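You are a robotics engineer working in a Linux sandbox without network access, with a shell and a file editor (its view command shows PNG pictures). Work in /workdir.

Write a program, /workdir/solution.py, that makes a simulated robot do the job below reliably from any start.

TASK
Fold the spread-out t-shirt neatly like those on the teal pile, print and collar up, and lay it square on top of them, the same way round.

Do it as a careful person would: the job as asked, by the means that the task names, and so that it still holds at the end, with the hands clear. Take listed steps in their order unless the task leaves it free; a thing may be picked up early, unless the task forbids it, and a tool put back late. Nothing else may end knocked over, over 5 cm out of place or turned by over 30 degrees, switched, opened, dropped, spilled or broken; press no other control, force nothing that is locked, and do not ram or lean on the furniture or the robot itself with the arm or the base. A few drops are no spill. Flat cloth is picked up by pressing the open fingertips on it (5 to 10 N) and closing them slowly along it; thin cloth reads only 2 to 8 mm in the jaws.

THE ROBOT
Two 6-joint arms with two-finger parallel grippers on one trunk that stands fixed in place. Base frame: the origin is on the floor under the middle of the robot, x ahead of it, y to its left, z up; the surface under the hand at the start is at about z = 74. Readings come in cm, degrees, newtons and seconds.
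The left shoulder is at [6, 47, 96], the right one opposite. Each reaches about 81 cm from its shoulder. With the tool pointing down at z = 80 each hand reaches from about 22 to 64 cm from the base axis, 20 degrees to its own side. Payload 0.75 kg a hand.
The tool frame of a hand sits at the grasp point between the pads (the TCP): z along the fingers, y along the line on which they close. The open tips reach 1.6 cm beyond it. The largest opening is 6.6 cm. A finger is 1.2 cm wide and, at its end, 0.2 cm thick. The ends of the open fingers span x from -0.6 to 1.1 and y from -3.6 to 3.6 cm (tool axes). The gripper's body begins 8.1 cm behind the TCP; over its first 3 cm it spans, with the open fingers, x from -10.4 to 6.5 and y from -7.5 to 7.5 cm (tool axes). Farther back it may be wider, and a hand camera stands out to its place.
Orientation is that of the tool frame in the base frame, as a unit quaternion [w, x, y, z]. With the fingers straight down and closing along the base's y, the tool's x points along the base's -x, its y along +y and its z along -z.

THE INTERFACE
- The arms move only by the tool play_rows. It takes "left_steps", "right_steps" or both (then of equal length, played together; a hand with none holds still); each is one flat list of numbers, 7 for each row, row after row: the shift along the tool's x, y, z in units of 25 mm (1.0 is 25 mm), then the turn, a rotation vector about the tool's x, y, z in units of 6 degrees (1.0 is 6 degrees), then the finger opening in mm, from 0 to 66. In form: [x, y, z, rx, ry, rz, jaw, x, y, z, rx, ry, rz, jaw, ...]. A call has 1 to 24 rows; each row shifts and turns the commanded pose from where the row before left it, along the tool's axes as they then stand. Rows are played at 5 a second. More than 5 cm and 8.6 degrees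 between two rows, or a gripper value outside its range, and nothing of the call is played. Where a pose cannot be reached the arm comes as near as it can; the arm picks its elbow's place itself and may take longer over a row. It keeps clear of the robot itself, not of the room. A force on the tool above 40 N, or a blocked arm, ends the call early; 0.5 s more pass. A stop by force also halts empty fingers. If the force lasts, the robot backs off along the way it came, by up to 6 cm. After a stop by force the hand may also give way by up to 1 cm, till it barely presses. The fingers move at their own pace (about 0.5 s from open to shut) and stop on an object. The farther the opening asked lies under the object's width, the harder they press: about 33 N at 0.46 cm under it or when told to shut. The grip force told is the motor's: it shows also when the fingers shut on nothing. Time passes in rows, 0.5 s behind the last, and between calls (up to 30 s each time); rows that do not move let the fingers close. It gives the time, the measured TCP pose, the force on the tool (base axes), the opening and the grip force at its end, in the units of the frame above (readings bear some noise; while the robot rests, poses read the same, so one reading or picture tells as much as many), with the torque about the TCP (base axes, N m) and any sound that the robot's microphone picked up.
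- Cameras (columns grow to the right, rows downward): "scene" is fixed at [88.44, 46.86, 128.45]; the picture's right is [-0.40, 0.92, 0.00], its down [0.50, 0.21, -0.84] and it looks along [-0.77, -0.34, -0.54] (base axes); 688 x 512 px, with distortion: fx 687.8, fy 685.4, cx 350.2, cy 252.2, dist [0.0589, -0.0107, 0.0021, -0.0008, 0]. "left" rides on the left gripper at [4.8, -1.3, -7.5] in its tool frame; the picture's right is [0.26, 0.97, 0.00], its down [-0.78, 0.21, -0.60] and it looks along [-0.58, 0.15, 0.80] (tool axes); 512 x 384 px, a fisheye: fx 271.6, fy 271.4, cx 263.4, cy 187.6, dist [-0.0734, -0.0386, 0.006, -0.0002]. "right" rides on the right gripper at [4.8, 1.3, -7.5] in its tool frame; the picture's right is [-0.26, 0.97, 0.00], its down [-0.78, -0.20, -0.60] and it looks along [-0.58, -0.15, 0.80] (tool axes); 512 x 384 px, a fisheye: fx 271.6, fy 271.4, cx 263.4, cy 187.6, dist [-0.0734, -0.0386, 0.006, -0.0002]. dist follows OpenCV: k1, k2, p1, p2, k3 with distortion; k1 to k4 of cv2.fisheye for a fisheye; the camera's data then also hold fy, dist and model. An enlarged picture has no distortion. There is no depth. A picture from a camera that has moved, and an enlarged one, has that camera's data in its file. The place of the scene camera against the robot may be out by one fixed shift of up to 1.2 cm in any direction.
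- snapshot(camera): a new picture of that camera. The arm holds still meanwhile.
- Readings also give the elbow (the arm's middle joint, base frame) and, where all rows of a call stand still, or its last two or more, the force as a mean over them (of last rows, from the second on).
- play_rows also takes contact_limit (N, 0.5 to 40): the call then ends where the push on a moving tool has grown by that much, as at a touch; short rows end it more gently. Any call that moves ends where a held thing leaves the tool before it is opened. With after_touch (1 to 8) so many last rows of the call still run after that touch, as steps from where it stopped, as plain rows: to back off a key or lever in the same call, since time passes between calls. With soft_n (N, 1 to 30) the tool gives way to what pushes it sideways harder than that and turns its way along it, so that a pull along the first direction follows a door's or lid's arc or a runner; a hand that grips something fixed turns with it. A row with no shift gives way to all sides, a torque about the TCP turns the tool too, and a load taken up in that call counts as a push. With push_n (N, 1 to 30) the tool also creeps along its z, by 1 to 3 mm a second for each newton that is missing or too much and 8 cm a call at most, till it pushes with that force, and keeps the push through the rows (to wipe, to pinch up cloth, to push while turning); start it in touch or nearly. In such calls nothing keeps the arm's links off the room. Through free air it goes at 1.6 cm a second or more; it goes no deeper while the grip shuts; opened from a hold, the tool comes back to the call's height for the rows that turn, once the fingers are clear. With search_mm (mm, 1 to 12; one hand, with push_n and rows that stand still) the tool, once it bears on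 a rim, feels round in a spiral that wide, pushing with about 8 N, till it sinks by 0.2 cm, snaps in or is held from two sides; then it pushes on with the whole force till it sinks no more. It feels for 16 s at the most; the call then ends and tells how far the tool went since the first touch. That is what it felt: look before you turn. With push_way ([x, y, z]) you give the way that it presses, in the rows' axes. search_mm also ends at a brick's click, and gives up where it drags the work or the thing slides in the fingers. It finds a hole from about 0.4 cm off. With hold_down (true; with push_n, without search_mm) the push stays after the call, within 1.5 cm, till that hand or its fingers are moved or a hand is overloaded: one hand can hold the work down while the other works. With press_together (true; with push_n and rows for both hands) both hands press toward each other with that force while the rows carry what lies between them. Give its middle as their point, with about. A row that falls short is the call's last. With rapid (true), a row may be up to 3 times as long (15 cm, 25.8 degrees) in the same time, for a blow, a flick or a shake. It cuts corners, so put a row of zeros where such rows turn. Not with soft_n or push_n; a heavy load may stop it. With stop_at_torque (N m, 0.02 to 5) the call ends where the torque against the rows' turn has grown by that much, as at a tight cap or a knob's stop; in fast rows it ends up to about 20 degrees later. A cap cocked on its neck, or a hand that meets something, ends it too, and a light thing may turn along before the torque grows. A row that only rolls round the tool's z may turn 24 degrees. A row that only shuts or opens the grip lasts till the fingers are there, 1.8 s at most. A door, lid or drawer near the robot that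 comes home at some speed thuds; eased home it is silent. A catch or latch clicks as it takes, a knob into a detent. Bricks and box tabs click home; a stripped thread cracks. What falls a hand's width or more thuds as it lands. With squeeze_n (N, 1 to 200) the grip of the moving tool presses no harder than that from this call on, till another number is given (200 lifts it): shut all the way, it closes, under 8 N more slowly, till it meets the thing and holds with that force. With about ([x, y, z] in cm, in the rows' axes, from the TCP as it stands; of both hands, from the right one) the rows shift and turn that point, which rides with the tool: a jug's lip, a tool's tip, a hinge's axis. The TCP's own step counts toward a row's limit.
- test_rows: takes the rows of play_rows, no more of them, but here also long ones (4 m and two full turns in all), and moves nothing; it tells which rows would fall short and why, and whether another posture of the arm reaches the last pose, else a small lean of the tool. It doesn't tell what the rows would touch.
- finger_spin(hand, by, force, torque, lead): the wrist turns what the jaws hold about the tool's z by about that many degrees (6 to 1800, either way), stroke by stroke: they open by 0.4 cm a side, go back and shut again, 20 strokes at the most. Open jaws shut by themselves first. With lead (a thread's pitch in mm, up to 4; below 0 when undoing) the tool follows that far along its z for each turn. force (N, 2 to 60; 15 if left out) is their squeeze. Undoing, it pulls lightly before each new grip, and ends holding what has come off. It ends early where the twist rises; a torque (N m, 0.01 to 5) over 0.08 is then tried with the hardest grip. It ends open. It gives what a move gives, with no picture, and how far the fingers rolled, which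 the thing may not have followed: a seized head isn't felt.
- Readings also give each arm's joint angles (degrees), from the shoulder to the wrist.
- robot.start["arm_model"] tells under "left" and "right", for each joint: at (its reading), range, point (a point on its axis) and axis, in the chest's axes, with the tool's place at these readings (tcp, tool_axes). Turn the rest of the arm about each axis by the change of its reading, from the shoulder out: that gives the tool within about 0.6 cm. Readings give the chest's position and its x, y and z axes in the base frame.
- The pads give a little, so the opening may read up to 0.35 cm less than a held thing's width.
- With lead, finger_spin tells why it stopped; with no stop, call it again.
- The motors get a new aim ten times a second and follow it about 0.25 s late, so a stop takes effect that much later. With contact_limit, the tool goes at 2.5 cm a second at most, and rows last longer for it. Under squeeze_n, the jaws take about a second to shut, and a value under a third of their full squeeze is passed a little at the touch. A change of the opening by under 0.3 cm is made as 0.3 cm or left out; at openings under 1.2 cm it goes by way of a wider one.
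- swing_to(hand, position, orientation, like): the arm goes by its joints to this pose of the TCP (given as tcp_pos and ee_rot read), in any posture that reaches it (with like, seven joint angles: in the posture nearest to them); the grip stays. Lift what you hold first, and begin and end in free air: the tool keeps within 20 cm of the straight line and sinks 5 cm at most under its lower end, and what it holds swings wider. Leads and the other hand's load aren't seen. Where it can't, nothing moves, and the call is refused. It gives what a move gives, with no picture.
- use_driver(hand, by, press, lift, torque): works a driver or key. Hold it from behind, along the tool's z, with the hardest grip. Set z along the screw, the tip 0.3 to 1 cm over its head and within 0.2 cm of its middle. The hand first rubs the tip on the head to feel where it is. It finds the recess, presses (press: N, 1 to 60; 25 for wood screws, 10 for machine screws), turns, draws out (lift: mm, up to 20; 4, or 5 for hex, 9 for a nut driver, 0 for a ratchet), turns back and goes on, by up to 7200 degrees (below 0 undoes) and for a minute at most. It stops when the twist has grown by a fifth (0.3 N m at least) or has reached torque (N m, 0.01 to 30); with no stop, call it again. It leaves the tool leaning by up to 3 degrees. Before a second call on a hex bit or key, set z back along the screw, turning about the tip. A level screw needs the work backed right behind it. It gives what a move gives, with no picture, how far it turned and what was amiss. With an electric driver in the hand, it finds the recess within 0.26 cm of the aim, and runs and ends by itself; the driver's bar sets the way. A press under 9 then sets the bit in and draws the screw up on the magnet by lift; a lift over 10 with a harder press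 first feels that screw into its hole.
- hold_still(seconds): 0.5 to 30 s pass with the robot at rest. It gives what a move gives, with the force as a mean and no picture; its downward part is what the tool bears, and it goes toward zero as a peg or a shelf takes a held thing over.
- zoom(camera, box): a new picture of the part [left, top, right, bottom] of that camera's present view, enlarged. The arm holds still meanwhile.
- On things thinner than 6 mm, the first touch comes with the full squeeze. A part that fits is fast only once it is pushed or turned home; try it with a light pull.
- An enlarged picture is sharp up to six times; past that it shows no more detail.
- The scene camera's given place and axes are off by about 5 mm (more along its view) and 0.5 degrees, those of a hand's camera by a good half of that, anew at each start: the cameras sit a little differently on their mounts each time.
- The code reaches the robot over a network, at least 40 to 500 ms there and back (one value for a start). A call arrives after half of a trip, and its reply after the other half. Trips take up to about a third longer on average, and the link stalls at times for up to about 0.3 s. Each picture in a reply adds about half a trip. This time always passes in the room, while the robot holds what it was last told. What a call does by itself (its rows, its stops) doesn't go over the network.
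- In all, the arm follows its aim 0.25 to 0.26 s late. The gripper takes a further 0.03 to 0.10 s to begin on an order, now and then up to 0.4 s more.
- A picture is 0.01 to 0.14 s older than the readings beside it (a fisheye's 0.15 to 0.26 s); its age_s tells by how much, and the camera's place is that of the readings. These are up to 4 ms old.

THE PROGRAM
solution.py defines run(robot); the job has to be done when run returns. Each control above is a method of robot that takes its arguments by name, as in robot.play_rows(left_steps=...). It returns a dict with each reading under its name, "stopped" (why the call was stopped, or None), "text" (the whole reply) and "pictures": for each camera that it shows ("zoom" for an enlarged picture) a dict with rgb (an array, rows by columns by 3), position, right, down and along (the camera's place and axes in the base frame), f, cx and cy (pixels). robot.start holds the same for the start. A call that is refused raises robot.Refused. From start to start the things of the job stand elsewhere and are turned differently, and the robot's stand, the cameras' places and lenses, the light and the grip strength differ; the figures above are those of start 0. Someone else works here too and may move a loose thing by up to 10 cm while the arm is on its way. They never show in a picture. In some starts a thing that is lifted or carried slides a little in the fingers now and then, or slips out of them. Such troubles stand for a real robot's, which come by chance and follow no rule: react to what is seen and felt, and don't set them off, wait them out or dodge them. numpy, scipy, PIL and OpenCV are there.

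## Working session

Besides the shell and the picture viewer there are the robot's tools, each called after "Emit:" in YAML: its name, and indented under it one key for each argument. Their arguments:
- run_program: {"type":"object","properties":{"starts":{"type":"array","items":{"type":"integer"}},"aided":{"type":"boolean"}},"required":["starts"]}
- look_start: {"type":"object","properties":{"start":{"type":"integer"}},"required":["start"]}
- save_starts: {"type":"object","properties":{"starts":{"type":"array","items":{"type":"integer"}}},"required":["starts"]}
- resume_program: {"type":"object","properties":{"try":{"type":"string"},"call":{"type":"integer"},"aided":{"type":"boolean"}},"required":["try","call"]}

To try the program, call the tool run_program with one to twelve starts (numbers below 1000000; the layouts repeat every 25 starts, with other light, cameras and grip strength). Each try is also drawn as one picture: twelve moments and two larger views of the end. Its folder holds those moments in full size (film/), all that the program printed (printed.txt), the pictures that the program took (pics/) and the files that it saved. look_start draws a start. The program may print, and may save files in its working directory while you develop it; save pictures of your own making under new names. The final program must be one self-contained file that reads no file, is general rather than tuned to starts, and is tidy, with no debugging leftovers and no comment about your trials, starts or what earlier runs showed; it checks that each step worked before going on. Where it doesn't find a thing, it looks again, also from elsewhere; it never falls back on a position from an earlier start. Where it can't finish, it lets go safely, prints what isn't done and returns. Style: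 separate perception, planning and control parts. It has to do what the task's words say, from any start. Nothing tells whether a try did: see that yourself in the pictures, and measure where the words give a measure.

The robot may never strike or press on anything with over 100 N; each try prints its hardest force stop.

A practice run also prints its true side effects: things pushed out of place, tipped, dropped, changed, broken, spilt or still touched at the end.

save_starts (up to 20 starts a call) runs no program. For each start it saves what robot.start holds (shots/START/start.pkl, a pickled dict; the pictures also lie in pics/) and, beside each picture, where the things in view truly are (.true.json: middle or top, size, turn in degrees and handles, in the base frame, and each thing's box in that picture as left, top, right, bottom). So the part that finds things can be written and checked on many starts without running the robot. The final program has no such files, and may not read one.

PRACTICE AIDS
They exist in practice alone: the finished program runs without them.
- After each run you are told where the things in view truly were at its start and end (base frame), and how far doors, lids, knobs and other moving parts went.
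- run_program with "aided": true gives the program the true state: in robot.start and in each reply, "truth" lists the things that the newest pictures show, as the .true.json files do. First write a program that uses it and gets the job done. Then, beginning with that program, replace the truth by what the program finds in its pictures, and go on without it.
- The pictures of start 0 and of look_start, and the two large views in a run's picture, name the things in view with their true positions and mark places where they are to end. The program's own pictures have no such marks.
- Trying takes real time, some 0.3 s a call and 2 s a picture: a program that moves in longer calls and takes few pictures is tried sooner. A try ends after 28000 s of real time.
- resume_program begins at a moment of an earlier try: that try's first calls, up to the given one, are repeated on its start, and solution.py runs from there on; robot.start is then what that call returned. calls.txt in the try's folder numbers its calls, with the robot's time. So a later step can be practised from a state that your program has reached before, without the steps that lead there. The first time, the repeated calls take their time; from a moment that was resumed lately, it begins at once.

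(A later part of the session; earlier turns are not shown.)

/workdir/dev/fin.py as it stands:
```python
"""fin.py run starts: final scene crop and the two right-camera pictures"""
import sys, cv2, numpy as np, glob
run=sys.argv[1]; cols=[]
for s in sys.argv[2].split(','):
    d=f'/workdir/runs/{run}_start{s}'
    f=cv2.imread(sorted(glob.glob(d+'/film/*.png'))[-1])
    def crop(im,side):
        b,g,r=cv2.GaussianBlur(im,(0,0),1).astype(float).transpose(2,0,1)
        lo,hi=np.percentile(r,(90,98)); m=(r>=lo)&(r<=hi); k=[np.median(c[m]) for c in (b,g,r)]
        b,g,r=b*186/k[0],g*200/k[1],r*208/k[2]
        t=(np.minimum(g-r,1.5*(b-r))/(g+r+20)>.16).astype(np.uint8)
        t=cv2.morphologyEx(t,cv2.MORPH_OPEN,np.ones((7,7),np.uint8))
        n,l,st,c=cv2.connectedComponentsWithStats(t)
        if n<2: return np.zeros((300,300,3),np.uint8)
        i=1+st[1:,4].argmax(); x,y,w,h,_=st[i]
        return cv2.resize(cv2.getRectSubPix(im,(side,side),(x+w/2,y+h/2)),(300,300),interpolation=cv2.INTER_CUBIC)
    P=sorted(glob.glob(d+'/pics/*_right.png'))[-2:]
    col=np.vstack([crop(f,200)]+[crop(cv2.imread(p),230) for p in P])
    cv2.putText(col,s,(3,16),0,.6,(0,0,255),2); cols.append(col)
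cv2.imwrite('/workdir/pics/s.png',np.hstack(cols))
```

Emit:
run_program:
  starts: [25,26,27,28,29,30]
  aided: true

```text
start 25: the program ran to its end; ended at 349 s after 205 calls; force stops 0; side effects: none; picture: runs/040_start25/film.png
truly, at the start (base frame, cm): spread teal t-shirt middle [47.7, 17.6, 74.2], its own corners (two of the hem, then the upper outer ends) [[27.3, -2.3, 74.2], [22.4, 30.6, 74.2], [55.3, 44.2, 74.3], [62.8, -5.7, 74.3]], the middle of its top edge [67.8, 20.6, 74.2], 100% lying open; folded teal t-shirt middle [38.1, -22.5, 77.1], turned -89.0 degrees; folded teal t-shirt middle [38.0, -23.3, 75.0], turned -91.0 degrees
truly, at the end (base frame, cm): spread teal t-shirt middle [36.8, -22.2, 79.3], its own corners (two of the hem, then the upper outer ends) [[45.6, -21.8, 79.1], [44.7, -25.9, 78.8], [41.9, -17.2, 79.5], [34.6, -25.7, 78.7]], the middle of its top edge [48.0, -19.7, 78.3], 29% lying open; folded teal t-shirt middle [38.1, -22.5, 77.1], turned -89.0 degrees; folded teal t-shirt middle [38.0, -23.3, 75.0], turned -91.0 degrees
The shirt is folded and lies on the pile.

start 26: the program ran to its end; ended at 231 s after 170 calls; force stops 0; side effects: none; picture: runs/040_start26/film.png
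truly, at the start (base frame, cm): spread teal t-shirt middle [44.8, 14.3, 74.2], its own corners (two of the hem, then the upper outer ends) [[22.1, -2.9, 74.2], [21.2, 30.3, 74.2], [55.6, 39.8, 74.3], [56.9, -10.6, 74.3]], the middle of its top edge [65.1, 14.8, 74.2], 100% lying open; folded teal t-shirt middle [33.1, -27.5, 77.1], turned -89.0 degrees; folded teal t-shirt middle [33.0, -28.3, 75.0], turned -91.0 degrees
truly, at the end (base frame, cm): spread teal t-shirt middle [31.7, -27.1, 79.4], its own corners (two of the hem, then the upper outer ends) [[39.5, -25.6, 79.0], [40.1, -29.7, 79.0], [32.0, -20.6, 79.6], [32.8, -30.3, 79.1]], the middle of its top edge [43.7, -26.9, 78.3], 28% lying open; folded teal t-shirt middle [33.1, -27.5, 77.1], turned -89.0 degrees; folded teal t-shirt middle [33.0, -28.3, 75.0], turned -91.0 degrees
The shirt is folded and lies on the pile.

start 27: the program ran to its end; ended at 209 s after 148 calls; force stops 0; side effects: none; picture: runs/040_start27/film.png
truly, at the start (base frame, cm): spread teal t-shirt middle [49.1, 15.5, 74.2], its own corners (two of the hem, then the upper outer ends) [[29.5, -5.2, 74.2], [23.2, 27.5, 74.2], [55.7, 42.5, 74.3], [65.1, -7.1, 74.3]], the middle of its top edge [69.0, 19.3, 74.2], 100% lying open; folded teal t-shirt middle [33.1, -27.5, 77.1], turned -89.0 degrees; folded teal t-shirt middle [33.0, -28.3, 75.0], turned -91.0 degrees
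truly, at the end (base frame, cm): spread teal t-shirt middle [32.1, -27.8, 79.3], its own corners (two of the hem, then the upper outer ends) [[39.1, -26.6, 79.2], [39.3, -29.1, 79.2], [36.2, -21.7, 79.8], [34.3, -31.5, 79.0]], the middle of its top edge [44.2, -28.6, 77.2], 29% lying open; folded teal t-shirt middle [32.3, -27.6, 77.1], turned -90.0 degrees; folded teal t-shirt middle [33.0, -28.4, 75.0], turned -91.0 degrees
The shirt is folded and lies on the pile.

start 28: the program ran to its end; ended at 213 s after 148 calls; force stops 0; side effects: none; picture: runs/040_start28/film.png
truly, at the start (base frame, cm): spread teal t-shirt middle [41.2, 14.2, 74.2], its own corners (two of the hem, then the upper outer ends) [[17.9, -2.3, 74.2], [18.2, 31.0, 74.2], [52.9, 39.3, 74.3], [52.5, -11.1, 74.3]], the middle of its top edge [61.5, 14.0, 74.2], 100% lying open; folded teal t-shirt middle [33.1, -27.5, 77.1], turned -89.0 degrees; folded teal t-shirt middle [33.0, -28.3, 75.0], turned -91.0 degrees
truly, at the end (base frame, cm): spread teal t-shirt middle [31.8, -27.4, 79.3], its own corners (two of the hem, then the upper outer ends) [[39.8, -27.2, 79.1], [38.8, -29.8, 79.3], [37.2, -22.2, 79.7], [34.7, -32.4, 79.1]], the middle of its top edge [43.8, -26.6, 78.3], 28% lying open; folded teal t-shirt middle [33.0, -27.5, 77.1], turned -89.0 degrees
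The shirt is folded and lies on the pile.

start 29: the program ran to its end; ended at 188 s after 147 calls; force stops 0; side effects: none; picture: runs/040_start29/film.png
truly, at the start (base frame, cm): spread teal t-shirt middle [49.2, 20.3, 74.2], its own corners (two of the hem, then the upper outer ends) [[29.4, -0.2, 74.2], [23.5, 32.6, 74.2], [56.0, 47.2, 74.3], [65.0, -2.5, 74.3]], the middle of its top edge [69.2, 23.9, 74.2], 100% lying open; folded teal t-shirt middle [38.1, -22.5, 77.1], turned -89.0 degrees; folded teal t-shirt middle [38.0, -23.3, 75.0], turned -91.0 degrees
truly, at the end (base frame, cm): spread teal t-shirt middle [36.1, -23.0, 79.3], its own corners (two of the hem, then the upper outer ends) [[43.1, -21.7, 79.0], [43.7, -25.6, 79.0], [39.8, -16.3, 79.5], [39.4, -26.8, 79.1]], the middle of its top edge [48.5, -22.7, 78.7], 29% lying open; folded teal t-shirt middle [38.1, -22.5, 77.1], turned -89.0 degrees; folded teal t-shirt middle [38.0, -23.3, 75.0], turned -91.0 degrees
The shirt is folded and lies on the pile.

start 30: the program ran to its end; ended at 301 s after 189 calls; force stops 0; side effects: none; picture: runs/040_start30/film.png
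truly, at the start (base frame, cm): spread teal t-shirt middle [44.2, 15.2, 74.2], its own corners (two of the hem, then the upper outer ends) [[20.1, 0.0, 74.2], [22.1, 33.2, 74.2], [57.2, 39.6, 74.3], [54.1, -10.7, 74.3]], the middle of its top edge [64.5, 13.9, 74.2], 100% lying open; folded teal t-shirt middle [33.1, -27.5, 77.1], turned -89.0 degrees; folded teal t-shirt middle [33.0, -28.3, 75.0], turned -91.0 degrees
truly, at the end (base frame, cm): spread teal t-shirt middle [32.0, -27.6, 79.3], its own corners (two of the hem, then the upper outer ends) [[40.2, -26.0, 79.1], [40.7, -29.8, 79.0], [36.3, -22.1, 79.5], [32.2, -29.8, 78.8]], the middle of its top edge [43.6, -27.7, 78.3], 29% lying open; folded teal t-shirt middle [32.8, -27.5, 77.1], turned -89.0 degrees; folded teal t-shirt middle [33.0, -28.3, 75.0], turned -91.0 degrees
The shirt is folded and lies on the pile.
```

```bash
cd /workdir && grep -E "VARIANT|>>|STACK" runs/040_start*/log.txt | cut -c6-190; python3 dev/fin.py 040 25,26,27,28,29,30; python3 -c "
import cv2; im=cv2.imread('/workdir/pics/s.png'); cv2.imwrite('/workdir/pics/s.png',cv2.resize(im[300:],None,fx=.8,fy=.8))"
```

```text
040_start25/log.txt:VARIANT {'fault': ('fold_across', 0, 'left', 0.3)}
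040_start25/log.txt:    >> INJECT ('fold_across', 0, 'left', 0.3) row 2 of 7
040_start25/log.txt:   STACK out 1.5 print 51 [9.7 1.2]
040_start26/log.txt:VARIANT {'fault': ('fold_across', 0, 'right', 0.6)}
040_start26/log.txt:    >> INJECT ('fold_across', 0, 'right', 0.6) row 4 of 7
040_start26/log.txt:   STACK out 1.4 print 47 [9.1 0.8]
040_start27/log.txt:VARIANT {'fault': ('draw_leg', 0, 'left', 0.6)}
040_start27/log.txt:    >> INJECT ('draw_leg', 0, 'left', 0.6) row 5 of 8
040_start27/log.txt:   STACK out 1.2 print 59 [10.4 -0.6]
040_start28/log.txt:VARIANT {'fault': ('draw_leg', 1, 'right', 0.5)}
040_start28/log.txt:    >> INJECT ('draw_leg', 1, 'right', 0.5) row 2 of 4
040_start28/log.txt:   STACK out 1.3 print 55 [9.9 1.1]
040_start29/log.txt:VARIANT {'fault': ('draw_leg', 3, 'left', 0.5)}
040_start29/log.txt:    >> INJECT ('draw_leg', 3, 'left', 0.5) row 1 of 2
040_start29/log.txt:   STACK out 1.6 print 50 [9.5 0.2]
040_start30/log.txt:VARIANT {'fault': ('fold_across', 1, 'right', 0.3)}
040_start30/log.txt:    >> INJECT ('fold_across', 1, 'right', 0.3) row 5 of 17
040_start30/log.txt:   STACK out 1.3 print 54 [ 9.5 -0.1]
```

View /workdir/pics/s.png

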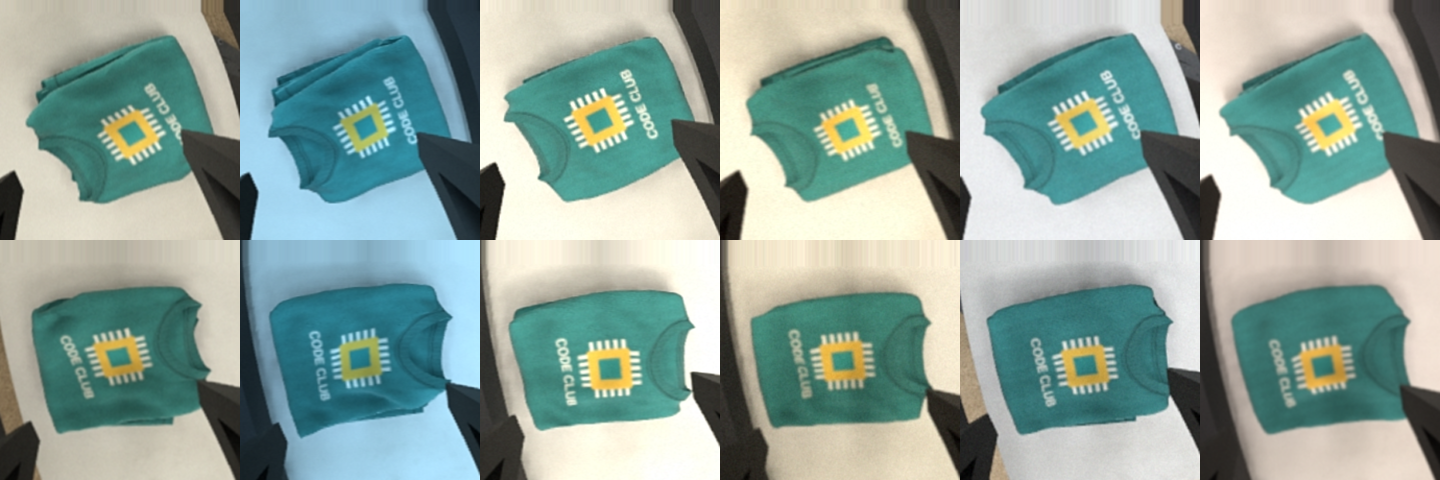

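```bash
cd /workdir && cat mk.sh && ./mk.sh final && diff main.py solution.py && wc -l solution.py && cat solution.py | sed -n 1,420p
```

```text
#!/bin/sh
# mk.sh [final | extra-file]
cd /workdir
cat src/a_head.py src/b_perception.py src/c_planning.py src/d_control.py src/e_job.py > main.py
if [ "$1" = final ]; then cp main.py solution.py; else cat main.py src/z_debug.py $1 > solution.py; fi
python3 -m pyflakes main.py 2>/dev/null; python3 -m py_compile solution.py; awk 'length>120{print FILENAME": "FNR": long"}' main.py
1243 solution.py
"""Fold a spread-out t-shirt like those on the pile and lay it square on top of them.

Lengths are in cm, angles in degrees and jaw openings in mm. A hand's pose is that of its fingertips.
"""
import copy
import re
from collections import namedtuple

import cv2
import numpy as np
from scipy.ndimage import map_coordinates
from scipy.spatial.transform import Rotation

HANDS = ("left", "right")
CAMERAS = HANDS + ("scene",)
TABLE = 74.0
UP = np.array([0.0, 0.0, 1.0])
LEFT, RIGHT = 1, -1
OPEN = 66

Pose = namedtuple("Pose", "tip rot jaw")


class Unfinished(Exception):
    """The job cannot be taken further."""


# ---------------------------------------------------------------- geometry

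def unit(vector):
    return np.asarray(vector, float) / max(np.linalg.norm(vector), 1e-9)


def heading(yaw):
    return np.array([np.cos(np.radians(yaw)), np.sin(np.radians(yaw)), 0.0])


def yaw_of(vector):
    return np.degrees(np.arctan2(vector[1], vector[0]))


def wrap(angle, period=360):
    return (angle + period / 2) % period - period / 2


def turn(degrees):
    """Rotation matrix of a rotation vector."""
    return Rotation.from_rotvec(np.radians(degrees)).as_matrix()


def turn_between(first, second):
    """Rotation vector, in the first one's axes, that leads to the second."""
    return np.degrees(Rotation.from_matrix(first.T @ second).as_rotvec())


def tool(yaw):
    """Fingers straight down, closing across the given heading."""
    return turn(UP * yaw) @ np.diag([-1.0, 1.0, -1.0])


def at_height(point, z):
    return np.array([point[0], point[1], z], float)


class Frame:
    """Axes on the table: u runs from hem to collar and v to the left of it."""

    def __init__(self, origin, yaw):
        self.origin, self.yaw = at_height(origin, 0), yaw
        self.u, self.v = heading(yaw), heading(yaw + 90)

    def __call__(self, u, v, z=TABLE):
        return self.origin + u * self.u + v * self.v + z * UP

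    def local(self, points):
        offset = np.asarray(points)[..., :2] - self.origin[:2]
        return np.stack([offset @ self.u[:2], offset @ self.v[:2]], -1)

    def toward(self, other, share, pivot=0):
        """The frame part of the way to another, turning about its point (pivot, 0)."""
        yaw = self.yaw + share * wrap(other.yaw - self.yaw)
        return Frame((1 - share) * self(pivot, 0) + share * other(pivot, 0) - pivot * heading(yaw), yaw)


# ---------------------------------------------------------------- arm model

SHOULDER = {"left": np.array([6.0, 47.0, 96.0]), "right": np.array([6.0, -47.0, 96.0])}
UPPER_ARM, FOREARM, WRIST_TO_TIP, TCP_TO_TIP = 30.6, 30.0, 21.6, 1.6


def bearing(hand, point):
    return yaw_of(point - SHOULDER[hand])


def elbow_and_wrist(hand, tip, rot):
    wrist = tip - WRIST_TO_TIP * rot[:, 2]
    span = wrist - SHOULDER[hand]
    length = np.linalg.norm(span)
    cosine = (UPPER_ARM ** 2 + length ** 2 - FOREARM ** 2) / (2 * UPPER_ARM * length)
    slope = np.arccos(span[2] / length) - np.arccos(min(cosine, 1))
    return SHOULDER[hand] + UPPER_ARM * (heading(yaw_of(span)) * np.sin(slope) + UP * np.cos(slope)), wrist


def reachable(hand, tip, rot):
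    """Whether shoulder and elbow stay short of their stops."""
    elbow, wrist = elbow_and_wrist(hand, tip, rot)
    return np.linalg.norm(wrist - SHOULDER[hand]) < 59.6 and elbow[2] - SHOULDER[hand][2] > 6.6


def lean(hand, tip, rot, axis=None, depth=0.0):
    """Lean the tool outward about a level axis as little as it takes to reach the tip and `depth` below it."""
    tangent = heading(bearing(hand, tip) - 90)
    axis = tangent if axis is None else axis * np.sign(axis @ tangent)
    for angle in range(60):
        leaning = turn(axis * angle) @ rot
        if reachable(hand, tip, leaning) and reachable(hand, tip - depth * UP, leaning):
            break
    return leaning


def tilt(rot):
    return np.degrees(np.arccos(np.clip(-rot[2, 2], -1, 1)))


def error_basis(hand, tip, rot, point):
    """Turn and shift of a point on the hand per degree of each joint's offset and per cm of the shoulder's."""
    shoulder = SHOULDER[hand]
    elbow, wrist = elbow_and_wrist(hand, tip, rot)
    forward = heading(bearing(hand, wrist))
    across, forearm = np.cross(UP, forward), unit(wrist - elbow)
    joints = [(UP, shoulder), (across, shoulder), (forward, shoulder), (across, elbow),
              (forearm, wrist), (unit(np.cross(forearm, rot[:, 2])), wrist), (rot[:, 2], wrist)]
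    columns = [np.r_[axis, np.radians(1) * np.cross(axis, point - centre)] for axis, centre in joints]
    return np.c_[np.array(columns).T, np.eye(6)[:, 3:]]


class Calibration:
    """How far the arms and the cameras truly lie from where they are read."""

    ARM = np.array([1, 1, .3, 1, 2, 2, 3, .3, .3, .3])
    MOUNT = np.array([.3, .3, .3, .25, .25, .25])
    SPREAD = {"left": np.r_[ARM, MOUNT], "right": np.r_[ARM, MOUNT], "scene": np.array([.5, .5, .5, 1, 1, 1])}

    def __init__(self):
        self.values = {camera: np.zeros(len(spread)) for camera, spread in self.SPREAD.items()}

    def shifted(self, hand, tip, rot, sign):
        """The true pose of a read one (sign 1), or the reading of a true one (sign -1)."""
        error = sign * error_basis(hand, tip, rot, tip) @ self.values[hand][:len(self.ARM)]
        return tip + error[3:], turn(error[:3]) @ rot


# ---------------------------------------------------------------- perception

class View:
    """One picture: where it shows cloth or bare table, and the rays along the border between them."""

    TEAL, BRIGHT, TABLE_COLOUR = 0.14, 70, (208, 200, 186)

    def __init__(self, camera, picture, hand_pose=None):
        self.camera = camera
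        self.position = np.array(picture["position"], float)
        left, _, right = np.linalg.svd(np.array([picture["right"], picture["down"], picture["along"]], float).T)
        self.axes = left @ right
        self.lens = np.array([[picture["f"], 0, picture["cx"]],
                              [0, picture.get("fy", picture["f"]), picture["cy"]], [0, 0, 1.0]])
        self.distortion = np.array(picture.get("dist", [0] * 5), float)
        self.fisheye = picture.get("model") == "fisheye"
        self.basis = np.eye(6)
        if hand_pose:
            self.basis = np.c_[error_basis(camera, *hand_pose, self.position), np.kron(np.eye(2), hand_pose[1])]

        red, green, blue = self._balanced(picture["rgb"]).transpose(2, 0, 1)
        teal = np.minimum(green - red, 1.5 * (blue - red)) / (green + red + 20)
        cloth = cv2.morphologyEx((teal > self.TEAL).astype(np.uint8), cv2.MORPH_OPEN, np.ones((3, 3), np.uint8))
        contours = [c for c in cv2.findContours(cloth, cv2.RETR_EXTERNAL, cv2.CHAIN_APPROX_NONE)[0] if len(c) > 30]
        filled = cv2.drawContours(np.zeros_like(cloth), contours, -1, 1, cv2.FILLED) > 0
        self.labels = np.where(filled, 1.0, -1.0 * (green > self.BRIGHT)).astype(np.float32)
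        self.printed = (filled & (cloth == 0) & (green > self.BRIGHT)).astype(np.float32)
        self.border = self._rays(self._border_pixels(contours, filled, teal, green))

    def _balanced(self, rgb):
        """The picture without its camera's grain, cast and gain. The table is the brightest large thing in it."""
        rgb = cv2.GaussianBlur(rgb.astype(np.float32), (0, 0), 0.8)
        low, high = np.percentile(rgb[..., 0], (90, 98))
        table = np.median(rgb[(rgb[..., 0] >= low) & (rgb[..., 0] <= high)], 0)
        return rgb * np.float32(self.TABLE_COLOUR / np.maximum(table, 1))

    def _border_pixels(self, contours, filled, teal, green):
        """Sub-pixel points of the cloth's outline, except where the dark robot or the picture's rim makes it."""
        def sample(image, pixels):
            return map_coordinates(image, pixels.T[::-1], order=1, mode="nearest")

        pixels = np.concatenate([c[::2, 0] for c in contours] + [np.zeros((0, 2))])
        slope_y, slope_x = np.gradient(cv2.GaussianBlur(filled.astype(np.float32), (0, 0), 2))
        out = -np.c_[sample(slope_x, pixels), sample(slope_y, pixels)]
        out /= np.linalg.norm(out, axis=1)[:, None] + 1e-9
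        beyond = sample(green, pixels + 3.5 * out)
        good = (beyond > np.maximum(sample(green, pixels - 3 * out), self.BRIGHT))
        good &= sample(teal, pixels + 4 * out) < self.TEAL / 2
        good &= (pixels > 4).all(1) & (pixels < np.array(filled.shape[::-1]) - 5).all(1)
        if self.fisheye:
            good &= np.linalg.norm(pixels - self.lens[:2, 2], axis=1) < 0.9 * self.lens[0, 0]
        inner, outer = sample(teal, pixels), sample(teal, pixels + 1.5 * out)
        step = np.clip(1.5 * (inner - self.TEAL) / np.maximum(inner - outer, 1e-3), -1, 2)
        return (pixels + out * step[:, None])[good]

    def _rays(self, pixels):
        if not len(pixels):
            return np.zeros((0, 3))
        undistort = cv2.fisheye.undistortPoints if self.fisheye else cv2.undistortPoints
        flat = undistort(pixels.reshape(-1, 1, 2), self.lens, self.distortion).reshape(-1, 2)
        rays = np.c_[flat, np.ones(len(flat))] @ self.axes.T
        rays /= np.linalg.norm(rays, axis=1)[:, None]
        return rays[rays[:, 2] < -0.3]

    def correction(self, calibration):
        """The camera's true place and the turn that puts its rays right."""
        error = self.basis @ calibration.values[self.camera]
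        return self.position + error[3:], turn(error[:3])

    def sample(self, image, points, calibration):
        """Values of an image at points of the room; 0 where they are out of view."""
        position, twist = self.correction(calibration)
        local = (points - position) @ twist @ self.axes
        in_view = local[:, 2] > np.linalg.norm(local, axis=1) * (0.55 if self.fisheye else 0.75)
        local[~in_view] = UP
        project = cv2.fisheye.projectPoints if self.fisheye else cv2.projectPoints
        pixels = project(local.reshape(-1, 1, 3), np.zeros(3), np.zeros(3), self.lens, self.distortion)[0]
        return in_view * map_coordinates(image, pixels.reshape(-1, 2).T[::-1], order=1)


def polygon_distance(points, polygon):
    """Distance from a polygon's outline, negative inside."""
    edges = np.roll(polygon, -1, 0) - polygon
    dx, dy = points[:, :1] - polygon[:, 0], points[:, 1:] - polygon[:, 1]
    along = np.clip((dx * edges[:, 0] + dy * edges[:, 1]) / (edges ** 2).sum(1), 0, 1)
    distance = np.sqrt(((dx - along * edges[:, 0]) ** 2 + (dy - along * edges[:, 1]) ** 2).min(1))
    crossings = ((dy < 0) != (dy < edges[:, 1])) & ((dx * edges[:, 1] < dy * edges[:, 0]) == (edges[:, 1] > 0))
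    return np.where(crossings.sum(1) % 2, -distance, distance)


class Garment:
    """A t-shirt's outline on the table, cut off along the folds that it has."""

    HALF = np.array([(0, 16.65), (26.5, 16.65), (24.6, 20.6), (34, 26),
                     (41.1, 13.8), (44.2, 6.6), (45.1, 5.4), (43.9, 3)])
    PATTERN = np.vstack([HALF, [(43.5, 0)], HALF[::-1] * [1, -1]])
    LENGTH = HALF[:, 0].max()
    X, Y, YAW, SIZE, HEIGHT = range(5)
    SIDE, END = {LEFT: [5, 6], RIGHT: [7, 8]}, [9, 10]
    THIN, NO_FOLD = 0.3, 99

    def __init__(self):
        self.values = np.array([0, 0, 0, 1, self.THIN] + [self.NO_FOLD] * 4 + [-self.NO_FOLD] * 2, float)
        self.prior = self.values.copy()
        self.spread = np.array([20, 20, 30, 0.03] + [0] * 7, float)

    def expect(self, index, value, spread):
        """Set values, and how far a fit may take them from there."""
        self.values[index] = self.prior[index] = value
        self.spread[index] = spread
        return self

    def place(self, frame):
        return self.expect([self.X, self.Y, self.YAW], [*frame.origin[:2], frame.yaw], [20, 20, 30])

    def keep_shape(self, slack):
        """Take the measured shape as known, but for this much slack in the folds."""
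        folds = [index for index in self.SIDE[LEFT] + self.SIDE[RIGHT] + self.END if self.spread[index]]
        self.expect(folds, self.values[folds], slack)
        return self.expect([self.SIZE, self.HEIGHT], self.values[[self.SIZE, self.HEIGHT]], 0)

    def copy(self):
        return copy.deepcopy(self)

    @property
    def frame(self):
        return Frame(self.values[:2], self.values[self.YAW])

    @property
    def size(self):
        return self.values[self.SIZE]

    @property
    def length(self):
        return self.LENGTH * self.size

    @property
    def top(self):
        return TABLE + self.values[self.HEIGHT]

    @property
    def start(self):
        """Where the outline begins along u: at the hem, or at the fold across."""
        return max(self.values[self.END].mean(), 0)

    @property
    def middle(self):
        return self.frame((self.start + self.length) / 2, 0)

    def is_folded(self, side):
        return self.values[self.SIDE[side]].max() < self.NO_FOLD / 2

    def fold_line(self, side, u):
        """Distance from the centre line to the fold on one side."""
        first, last = self.values[self.SIDE[side]]
        return first + (last - first) * (u - self.start) / (self.length - self.start)

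    def box(self):
        """With both sides folded: a frame in the middle of the end opposite the collar, the length and the width."""
        ends = [self.frame(u, (self.fold_line(LEFT, u) - self.fold_line(RIGHT, u)) / 2)
                for u in (self.start, self.length)]
        width = self.values[self.SIDE[LEFT] + self.SIDE[RIGHT]].sum() / 2
        return Frame(ends[0], yaw_of(ends[1] - ends[0])), self.length - self.start, width

    def distance(self, points):
        """Distance from the outline, negative inside."""
        local = self.frame.local(points)
        u, v = local.T
        left, right = self.values[self.END]
        return np.max([polygon_distance(local, self.PATTERN * self.size), v - self.fold_line(LEFT, u),
                       -v - self.fold_line(RIGHT, u), (left + right) / 2 + (left - right) * v / 20 - u], 0)

    def gap(self, other):
        """How far two outlines lie apart at the most."""
        return np.abs(self.distance(other.outline())).max()

    def miss(self, origins, rays):
        """How far rays pass outside the garment, given its thickness."""
        left, right = (self.values[self.HEIGHT] if self.is_folded(side) else self.THIN for side in (LEFT, RIGHT))
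        height = np.where(self.frame.local(strike(origins, rays, TABLE))[:, 1] > 0, left, right)
        return np.min([self.distance(strike(origins, rays, TABLE + share * height)) for share in (0.2, 0.85)], 0)

    def outline(self, step=1.0):
        """Evenly spaced points of the outline."""
        corners = np.vstack([self.PATTERN, self.PATTERN[:1]]) * self.size
        run = np.r_[0, np.cumsum(np.linalg.norm(np.diff(corners, axis=0), axis=1))]
        u, v = (np.interp(np.arange(0, run[-1], step), run, axis) for axis in corners.T)
        u = np.maximum(u, self.start)
        v = np.clip(v, -self.fold_line(RIGHT, u), self.fold_line(LEFT, u))
        cells = np.unique(np.round(np.c_[u, v] / step), axis=0, return_index=True)[1]
        return np.array([self.frame(u[i], v[i]) for i in cells])


def strike(origins, rays, z):
    """Where rays meet a level."""
    return origins + rays * ((z - origins[:, 2]) / rays[:, 2])[:, None]


class Sight:
    """Pictures of one state of the table, taken together."""

    XS, YS = np.arange(5.0, 100), np.arange(-65.0, 75)
    GRID = np.stack(np.meshgrid(XS, YS, [TABLE], indexing="ij"), -1).reshape(-1, 3)

    def __init__(self, views, calibration):
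        self.views, self.calibration = views, calibration

    def around(self, point, radius):
        """The same pictures, with only the border that lies near a point."""
        views = [copy.copy(view) for view in self.views]
        for view in views:
            origins, rays = Sight([view], self.calibration).rays()
            view.border = view.border[np.linalg.norm(strike(origins, rays, TABLE) - point, axis=1) < radius]
        return Sight(views, self.calibration)

    def rays(self):
        origins, rays = [], []
        for view in self.views:
            position, twist = view.correction(self.calibration)
            origins.append(np.tile(position, (len(view.border), 1)))
            rays.append(view.border @ twist.T)
        return np.concatenate(origins), np.concatenate(rays)

    def cloth_at(self, points):
        """1 where the pictures show cloth, -1 where they show none, 0 where they don't tell."""
        votes = np.array([view.sample(view.labels, points, self.calibration) for view in self.views])
        return votes.sum(0) / np.maximum(np.abs(votes).sum(0), 1)

    def cover(self, garment):
        """Area of cloth less area of bare table within a garment's outline."""
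        return self.cloth_at(self.GRID[garment.distance(self.GRID) < 0]).sum()

    def print_on(self, garment):
        """Area and middle of the print that shows on top of a garment, from the picture with the best view of it."""
        cells = self.GRID[garment.distance(self.GRID) < -1.5] + UP * (garment.top - TABLE)
        if not len(cells):
            return 0.0, garment.middle

        def quality(view):
            seen = np.abs(view.sample(view.labels, cells, self.calibration)).mean()
            return seen ** 4 * unit(view.position - cells.mean(0))[2]

        view = max(self.views, key=quality)
        printed = view.sample(view.printed, cells, self.calibration)
        return printed.sum(), printed @ cells / max(printed.sum(), 1e-9)

    def search(self, garment, turns, radius=np.inf, others=()):
        """Move a garment to where it covers most cloth and least table, within a radius of where it was."""
        cloth = self.cloth_at(self.GRID)
        for other in others:
            cloth[other.distance(self.GRID) < 1] = -1
        cloth = cloth.reshape(len(self.XS), -1)
        allowed = np.linalg.norm(self.GRID - garment.middle, axis=1) < radius
        span = np.arange(-36.0, 37)
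        patch = np.stack(np.meshgrid(span, span, indexing="ij"), -1).reshape(-1, 2)
        pivot, trial, found = (garment.start + garment.length) / 2, garment.copy(), []
        for yaw in garment.frame.yaw + np.asarray(turns):
            inside = trial.place(Frame(-pivot * heading(yaw), yaw)).distance(patch) < 0
            score = cv2.filter2D(cloth, -1, inside.reshape(len(span), -1) * 1.0, borderType=cv2.BORDER_CONSTANT)
            score = np.where(allowed, score.ravel(), -np.inf)
            found.append((score.max(), yaw, score.argmax()))
        _, yaw, cell = max(found)
        garment.place(Frame(self.GRID[cell] - pivot * heading(yaw), yaw))

    def fit(self, garments, calibrate=False, scales=(3, 2, 2, 1.3, 1.3, .8, .8, .5, .5, .4, .4)):
        """Fit outlines, and the calibration if asked, to the border rays. Returns how many rays agree."""
        cameras = list(self.calibration.values) if calibrate else []
        for scale in scales:
```

Emit:
run_program:
  starts: [24,62,63,64,65,66,67,68,69,70,71,72]

```text
start 24: the program ran to its end; ended at 186 s after 144 calls; force stops 0; side effects: none; picture: runs/041_start24/film.png
truly, at the start (base frame, cm): spread teal t-shirt middle [48.0, 16.0, 74.2], its own corners (two of the hem, then the upper outer ends) [[21.7, 5.1, 74.2], [29.2, 37.5, 74.2], [64.9, 38.0, 74.3], [53.5, -11.1, 74.3]], the middle of its top edge [67.8, 11.5, 74.2], 100% lying open; folded teal t-shirt middle [33.1, -27.5, 77.1], turned -89.0 degrees; folded teal t-shirt middle [33.0, -28.3, 75.0], turned -91.0 degrees
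truly, at the end (base frame, cm): spread teal t-shirt middle [31.5, -27.4, 79.4], its own corners (two of the hem, then the upper outer ends) [[39.6, -25.8, 79.5], [38.2, -28.0, 78.9], [36.0, -21.9, 80.0], [33.3, -31.5, 79.1]], the middle of its top edge [43.6, -25.5, 78.3], 28% lying open; folded teal t-shirt middle [33.1, -27.5, 77.1], turned -89.0 degrees; folded teal t-shirt middle [33.0, -28.3, 75.0], turned -91.0 degrees
The shirt is folded and lies on the pile.

start 62: the program ran to its end; ended at 201 s after 144 calls; force stops 0; side effects: none; picture: runs/041_start62/film.png
truly, at the start (base frame, cm): spread teal t-shirt middle [44.8, 12.2, 74.2], its own corners (two of the hem, then the upper outer ends) [[20.8, -3.3, 74.2], [22.5, 30.0, 74.2], [57.6, 36.8, 74.3], [54.9, -13.6, 74.3]], the middle of its top edge [65.1, 11.1, 74.2], 100% lying open; folded teal t-shirt middle [33.1, -27.5, 77.1], turned -89.0 degrees; folded teal t-shirt middle [33.0, -28.3, 75.0], turned -91.0 degrees
truly, at the end (base frame, cm): spread teal t-shirt middle [31.1, -27.5, 79.3], its own corners (two of the hem, then the upper outer ends) [[38.5, -24.9, 79.0], [38.6, -29.1, 79.0], [35.0, -21.6, 79.5], [32.8, -32.4, 79.1]], the middle of its top edge [43.9, -26.4, 78.3], 29% lying open; folded teal t-shirt middle [33.0, -27.5, 77.1], turned -89.0 degrees
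The shirt is folded and lies on the pile.

start 63: the program ran to its end; ended at 214 s after 144 calls; force stops 0; side effects: none; picture: runs/041_start63/film.png
truly, at the start (base frame, cm): spread teal t-shirt middle [45.3, 12.8, 74.2], its own corners (two of the hem, then the upper outer ends) [[24.6, -6.8, 74.2], [20.2, 26.2, 74.2], [53.4, 39.3, 74.3], [60.0, -10.7, 74.3]], the middle of its top edge [65.4, 15.5, 74.2], 100% lying open; folded teal t-shirt middle [33.1, -27.5, 77.1], turned -89.0 degrees; folded teal t-shirt middle [33.0, -28.3, 75.0], turned -91.0 degrees
truly, at the end (base frame, cm): spread teal t-shirt middle [32.0, -27.7, 79.4], its own corners (two of the hem, then the upper outer ends) [[40.2, -26.7, 79.1], [39.2, -28.7, 78.9], [36.9, -22.8, 79.6], [31.8, -30.5, 78.8]], the middle of its top edge [44.0, -25.8, 78.3], 29% lying open; folded teal t-shirt middle [33.1, -27.5, 77.1], turned -89.0 degrees; folded teal t-shirt middle [33.0, -28.3, 75.0], turned -91.0 degrees
The shirt is folded and lies on the pile.

start 64: the program ran to its end; ended at 208 s after 144 calls; force stops 0; side effects: none; picture: runs/041_start64/film.png
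truly, at the start (base frame, cm): spread teal t-shirt middle [43.8, 12.9, 74.2], its own corners (two of the hem, then the upper outer ends) [[19.0, -1.1, 74.2], [22.6, 32.0, 74.2], [58.0, 36.8, 74.3], [52.5, -13.4, 74.3]], the middle of its top edge [64.0, 10.7, 74.2], 100% lying open; folded teal t-shirt middle [33.1, -27.5, 77.1], turned -89.0 degrees; folded teal t-shirt middle [33.0, -28.3, 75.0], turned -91.0 degrees
truly, at the end (base frame, cm): spread teal t-shirt middle [31.1, -27.2, 79.3], its own corners (two of the hem, then the upper outer ends) [[38.5, -26.2, 79.1], [38.4, -29.7, 79.0], [34.8, -20.6, 79.5], [31.7, -30.1, 79.5]], the middle of its top edge [44.3, -27.9, 78.4], 29% lying open; folded teal t-shirt middle [33.1, -27.5, 77.1], turned -89.0 degrees; folded teal t-shirt middle [33.0, -28.3, 75.0], turned -91.0 degrees
The shirt is folded and lies on the pile.

start 65: the program ran to its end; ended at 187 s after 144 calls; force stops 0; side effects: none; picture: runs/041_start65/film.png
truly, at the start (base frame, cm): spread teal t-shirt middle [47.7, 16.2, 74.2], its own corners (two of the hem, then the upper outer ends) [[20.9, 6.3, 74.2], [29.8, 38.4, 74.2], [65.5, 37.5, 74.3], [52.1, -11.1, 74.3]], the middle of its top edge [67.2, 10.9, 74.2], 100% lying open; folded teal t-shirt middle [33.1, -27.5, 77.1], turned -89.0 degrees; folded teal t-shirt middle [33.0, -28.3, 75.0], turned -91.0 degrees
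truly, at the end (base frame, cm): spread teal t-shirt middle [31.4, -26.9, 79.4], its own corners (two of the hem, then the upper outer ends) [[39.5, -25.4, 79.2], [39.1, -29.6, 79.0], [35.8, -20.6, 79.5], [31.1, -29.9, 79.0]], the middle of its top edge [44.1, -27.1, 78.3], 27% lying open; folded teal t-shirt middle [32.8, -27.5, 77.1], turned -88.0 degrees; folded teal t-shirt middle [33.0, -28.3, 75.0], turned -91.0 degrees
The shirt is folded and lies on the pile.

start 66: the program ran to its end; ended at 243 s after 145 calls; force stops 0; side effects: none; picture: runs/041_start66/film.png
truly, at the start (base frame, cm): spread teal t-shirt middle [43.2, 16.1, 74.2], its own corners (two of the hem, then the upper outer ends) [[18.2, 2.4, 74.2], [22.2, 35.4, 74.2], [57.6, 39.8, 74.3], [51.6, -10.3, 74.3]], the middle of its top edge [63.3, 13.7, 74.2], 100% lying open; folded teal t-shirt middle [33.1, -27.5, 77.1], turned -89.0 degrees; folded teal t-shirt middle [33.0, -28.3, 75.0], turned -91.0 degrees
truly, at the end (base frame, cm): spread teal t-shirt middle [31.4, -27.4, 79.4], its own corners (two of the hem, then the upper outer ends) [[38.7, -26.2, 79.1], [38.5, -29.3, 79.5], [35.9, -21.6, 80.0], [35.2, -32.3, 79.0]], the middle of its top edge [43.2, -26.9, 78.3], 28% lying open; folded teal t-shirt middle [33.1, -27.5, 77.1], turned -89.0 degrees; folded teal t-shirt middle [33.0, -28.3, 75.0], turned -91.0 degrees
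The shirt is folded and lies on the pile.

start 67: the program ran to its end; ended at 197 s after 144 calls; force stops 0; side effects: none; picture: runs/041_start67/film.png
truly, at the start (base frame, cm): spread teal t-shirt middle [46.5, 13.8, 74.2], its own corners (two of the hem, then the upper outer ends) [[25.2, -5.2, 74.2], [21.7, 27.9, 74.2], [55.3, 40.0, 74.3], [60.6, -10.1, 74.3]], the middle of its top edge [66.7, 15.9, 74.2], 100% lying open; folded teal t-shirt middle [33.1, -27.5, 77.1], turned -89.0 degrees; folded teal t-shirt middle [33.0, -28.3, 75.0], turned -91.0 degrees
truly, at the end (base frame, cm): spread teal t-shirt middle [31.6, -27.1, 79.3], its own corners (two of the hem, then the upper outer ends) [[39.7, -25.9, 79.1], [39.9, -30.7, 79.1], [34.8, -21.9, 79.6], [34.8, -32.2, 79.0]], the middle of its top edge [43.2, -25.6, 78.3], 28% lying open; folded teal t-shirt middle [33.0, -27.5, 77.1], turned -89.0 degrees; folded teal t-shirt middle [33.0, -28.3, 75.0], turned -91.0 degrees
The shirt is folded and lies on the pile.

start 68: the program ran to its end; ended at 243 s after 144 calls; force stops 0; side effects: none; picture: runs/041_start68/film.png
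truly, at the start (base frame, cm): spread teal t-shirt middle [43.5, 15.4, 74.2], its own corners (two of the hem, then the upper outer ends) [[19.0, 0.9, 74.2], [21.9, 34.0, 74.2], [57.1, 39.6, 74.3], [52.7, -10.7, 74.3]], the middle of its top edge [63.7, 13.7, 74.2], 100% lying open; folded teal t-shirt middle [33.1, -27.5, 77.1], turned -89.0 degrees; folded teal t-shirt middle [33.0, -28.3, 75.0], turned -91.0 degrees
truly, at the end (base frame, cm): spread teal t-shirt middle [32.0, -27.3, 79.3], its own corners (two of the hem, then the upper outer ends) [[39.7, -26.1, 79.1], [39.9, -30.0, 79.0], [35.6, -21.2, 79.5], [31.3, -29.0, 78.6]], the middle of its top edge [44.4, -28.0, 78.3], 29% lying open; folded teal t-shirt middle [33.1, -27.5, 77.1], turned -89.0 degrees; folded teal t-shirt middle [33.0, -28.3, 75.0], turned -91.0 degrees
The shirt is folded and lies on the pile.

start 69: the program ran to its end; ended at 215 s after 144 calls; force stops 0; side effects: none; picture: runs/041_start69/film.png
truly, at the start (base frame, cm): spread teal t-shirt middle [45.5, 15.0, 74.2], its own corners (two of the hem, then the upper outer ends) [[27.4, -7.1, 74.2], [18.8, 25.1, 74.2], [50.1, 42.3, 74.3], [63.1, -6.5, 74.3]], the middle of its top edge [65.1, 20.2, 74.2], 100% lying open; folded teal t-shirt middle [33.1, -27.5, 77.1], turned -89.0 degrees; folded teal t-shirt middle [33.0, -28.3, 75.0], turned -91.0 degrees
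truly, at the end (base frame, cm): spread teal t-shirt middle [32.0, -27.3, 79.4], its own corners (two of the hem, then the upper outer ends) [[40.5, -25.2, 79.1], [40.3, -29.6, 79.0], [35.5, -22.0, 79.6], [31.6, -29.1, 78.6]], the middle of its top edge [44.0, -27.5, 78.3], 29% lying open; folded teal t-shirt middle [33.1, -27.5, 77.1], turned -89.0 degrees; folded teal t-shirt middle [33.0, -28.3, 75.0], turned -91.0 degrees
The shirt is folded and lies on the pile.

start 70: the program ran to its end; ended at 193 s after 144 calls; force stops 0; side effects: none; picture: runs/041_start70/film.png
truly, at the start (base frame, cm): spread teal t-shirt middle [44.7, 14.3, 74.2], its own corners (two of the hem, then the upper outer ends) [[19.3, 1.3, 74.2], [24.3, 34.2, 74.2], [59.8, 37.6, 74.3], [52.3, -12.4, 74.3]], the middle of its top edge [64.8, 11.3, 74.2], 100% lying open; folded teal t-shirt middle [33.1, -27.5, 77.1], turned -89.0 degrees; folded teal t-shirt middle [33.0, -28.3, 75.0], turned -91.0 degrees
truly, at the end (base frame, cm): spread teal t-shirt middle [31.7, -27.3, 79.3], its own corners (two of the hem, then the upper outer ends) [[39.1, -25.3, 79.0], [39.1, -29.3, 79.0], [36.0, -21.0, 79.5], [34.7, -31.8, 79.0]], the middle of its top edge [44.2, -27.5, 78.6], 28% lying open; folded teal t-shirt middle [33.1, -27.5, 77.1], turned -89.0 degrees; folded teal t-shirt middle [33.0, -28.3, 75.0], turned -91.0 degrees
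The shirt is folded and lies on the pile.

start 71: the program ran to its end; ended at 218 s after 145 calls; force stops 0; side effects: none; picture: runs/041_start71/film.png
truly, at the start (base frame, cm): spread teal t-shirt middle [44.1, 21.9, 74.2], its own corners (two of the hem, then the upper outer ends) [[19.9, 6.7, 74.2], [22.1, 40.0, 74.2], [57.2, 46.3, 74.3], [53.9, -4.1, 74.3]], the middle of its top edge [64.3, 20.6, 74.2], 100% lying open; folded teal t-shirt middle [33.1, -22.5, 77.1], turned -89.0 degrees; folded teal t-shirt middle [33.0, -23.3, 75.0], turned -91.0 degrees
truly, at the end (base frame, cm): spread teal t-shirt middle [32.3, -22.4, 79.3], its own corners (two of the hem, then the upper outer ends) [[40.5, -20.9, 79.2], [40.4, -25.0, 79.0], [36.2, -16.1, 80.0], [34.8, -26.1, 79.2]], the middle of its top edge [44.3, -22.3, 78.4], 28% lying open; folded teal t-shirt middle [32.8, -22.5, 77.1], turned -89.0 degrees
The shirt is folded and lies on the pile.

start 72: the program ran to its end; ended at 186 s after 144 calls; force stops 0; side effects: none; picture: runs/041_start72/film.png
truly, at the start (base frame, cm): spread teal t-shirt middle [44.9, 15.3, 74.2], its own corners (two of the hem, then the upper outer ends) [[19.6, 2.1, 74.2], [24.3, 35.1, 74.2], [59.8, 38.7, 74.3], [52.7, -11.3, 74.3]], the middle of its top edge [65.0, 12.5, 74.2], 100% lying open; folded teal t-shirt middle [33.1, -27.5, 77.1], turned -89.0 degrees; folded teal t-shirt middle [33.0, -28.3, 75.0], turned -91.0 degrees
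truly, at the end (base frame, cm): spread teal t-shirt middle [31.8, -27.4, 79.3], its own corners (two of the hem, then the upper outer ends) [[39.6, -24.9, 79.1], [39.6, -29.7, 79.1], [36.3, -21.3, 79.6], [35.4, -31.8, 79.0]], the middle of its top edge [43.7, -27.4, 78.3], 27% lying open; folded teal t-shirt middle [32.7, -27.5, 77.1], turned -89.0 degrees
The shirt is folded and lies on the pile.
```

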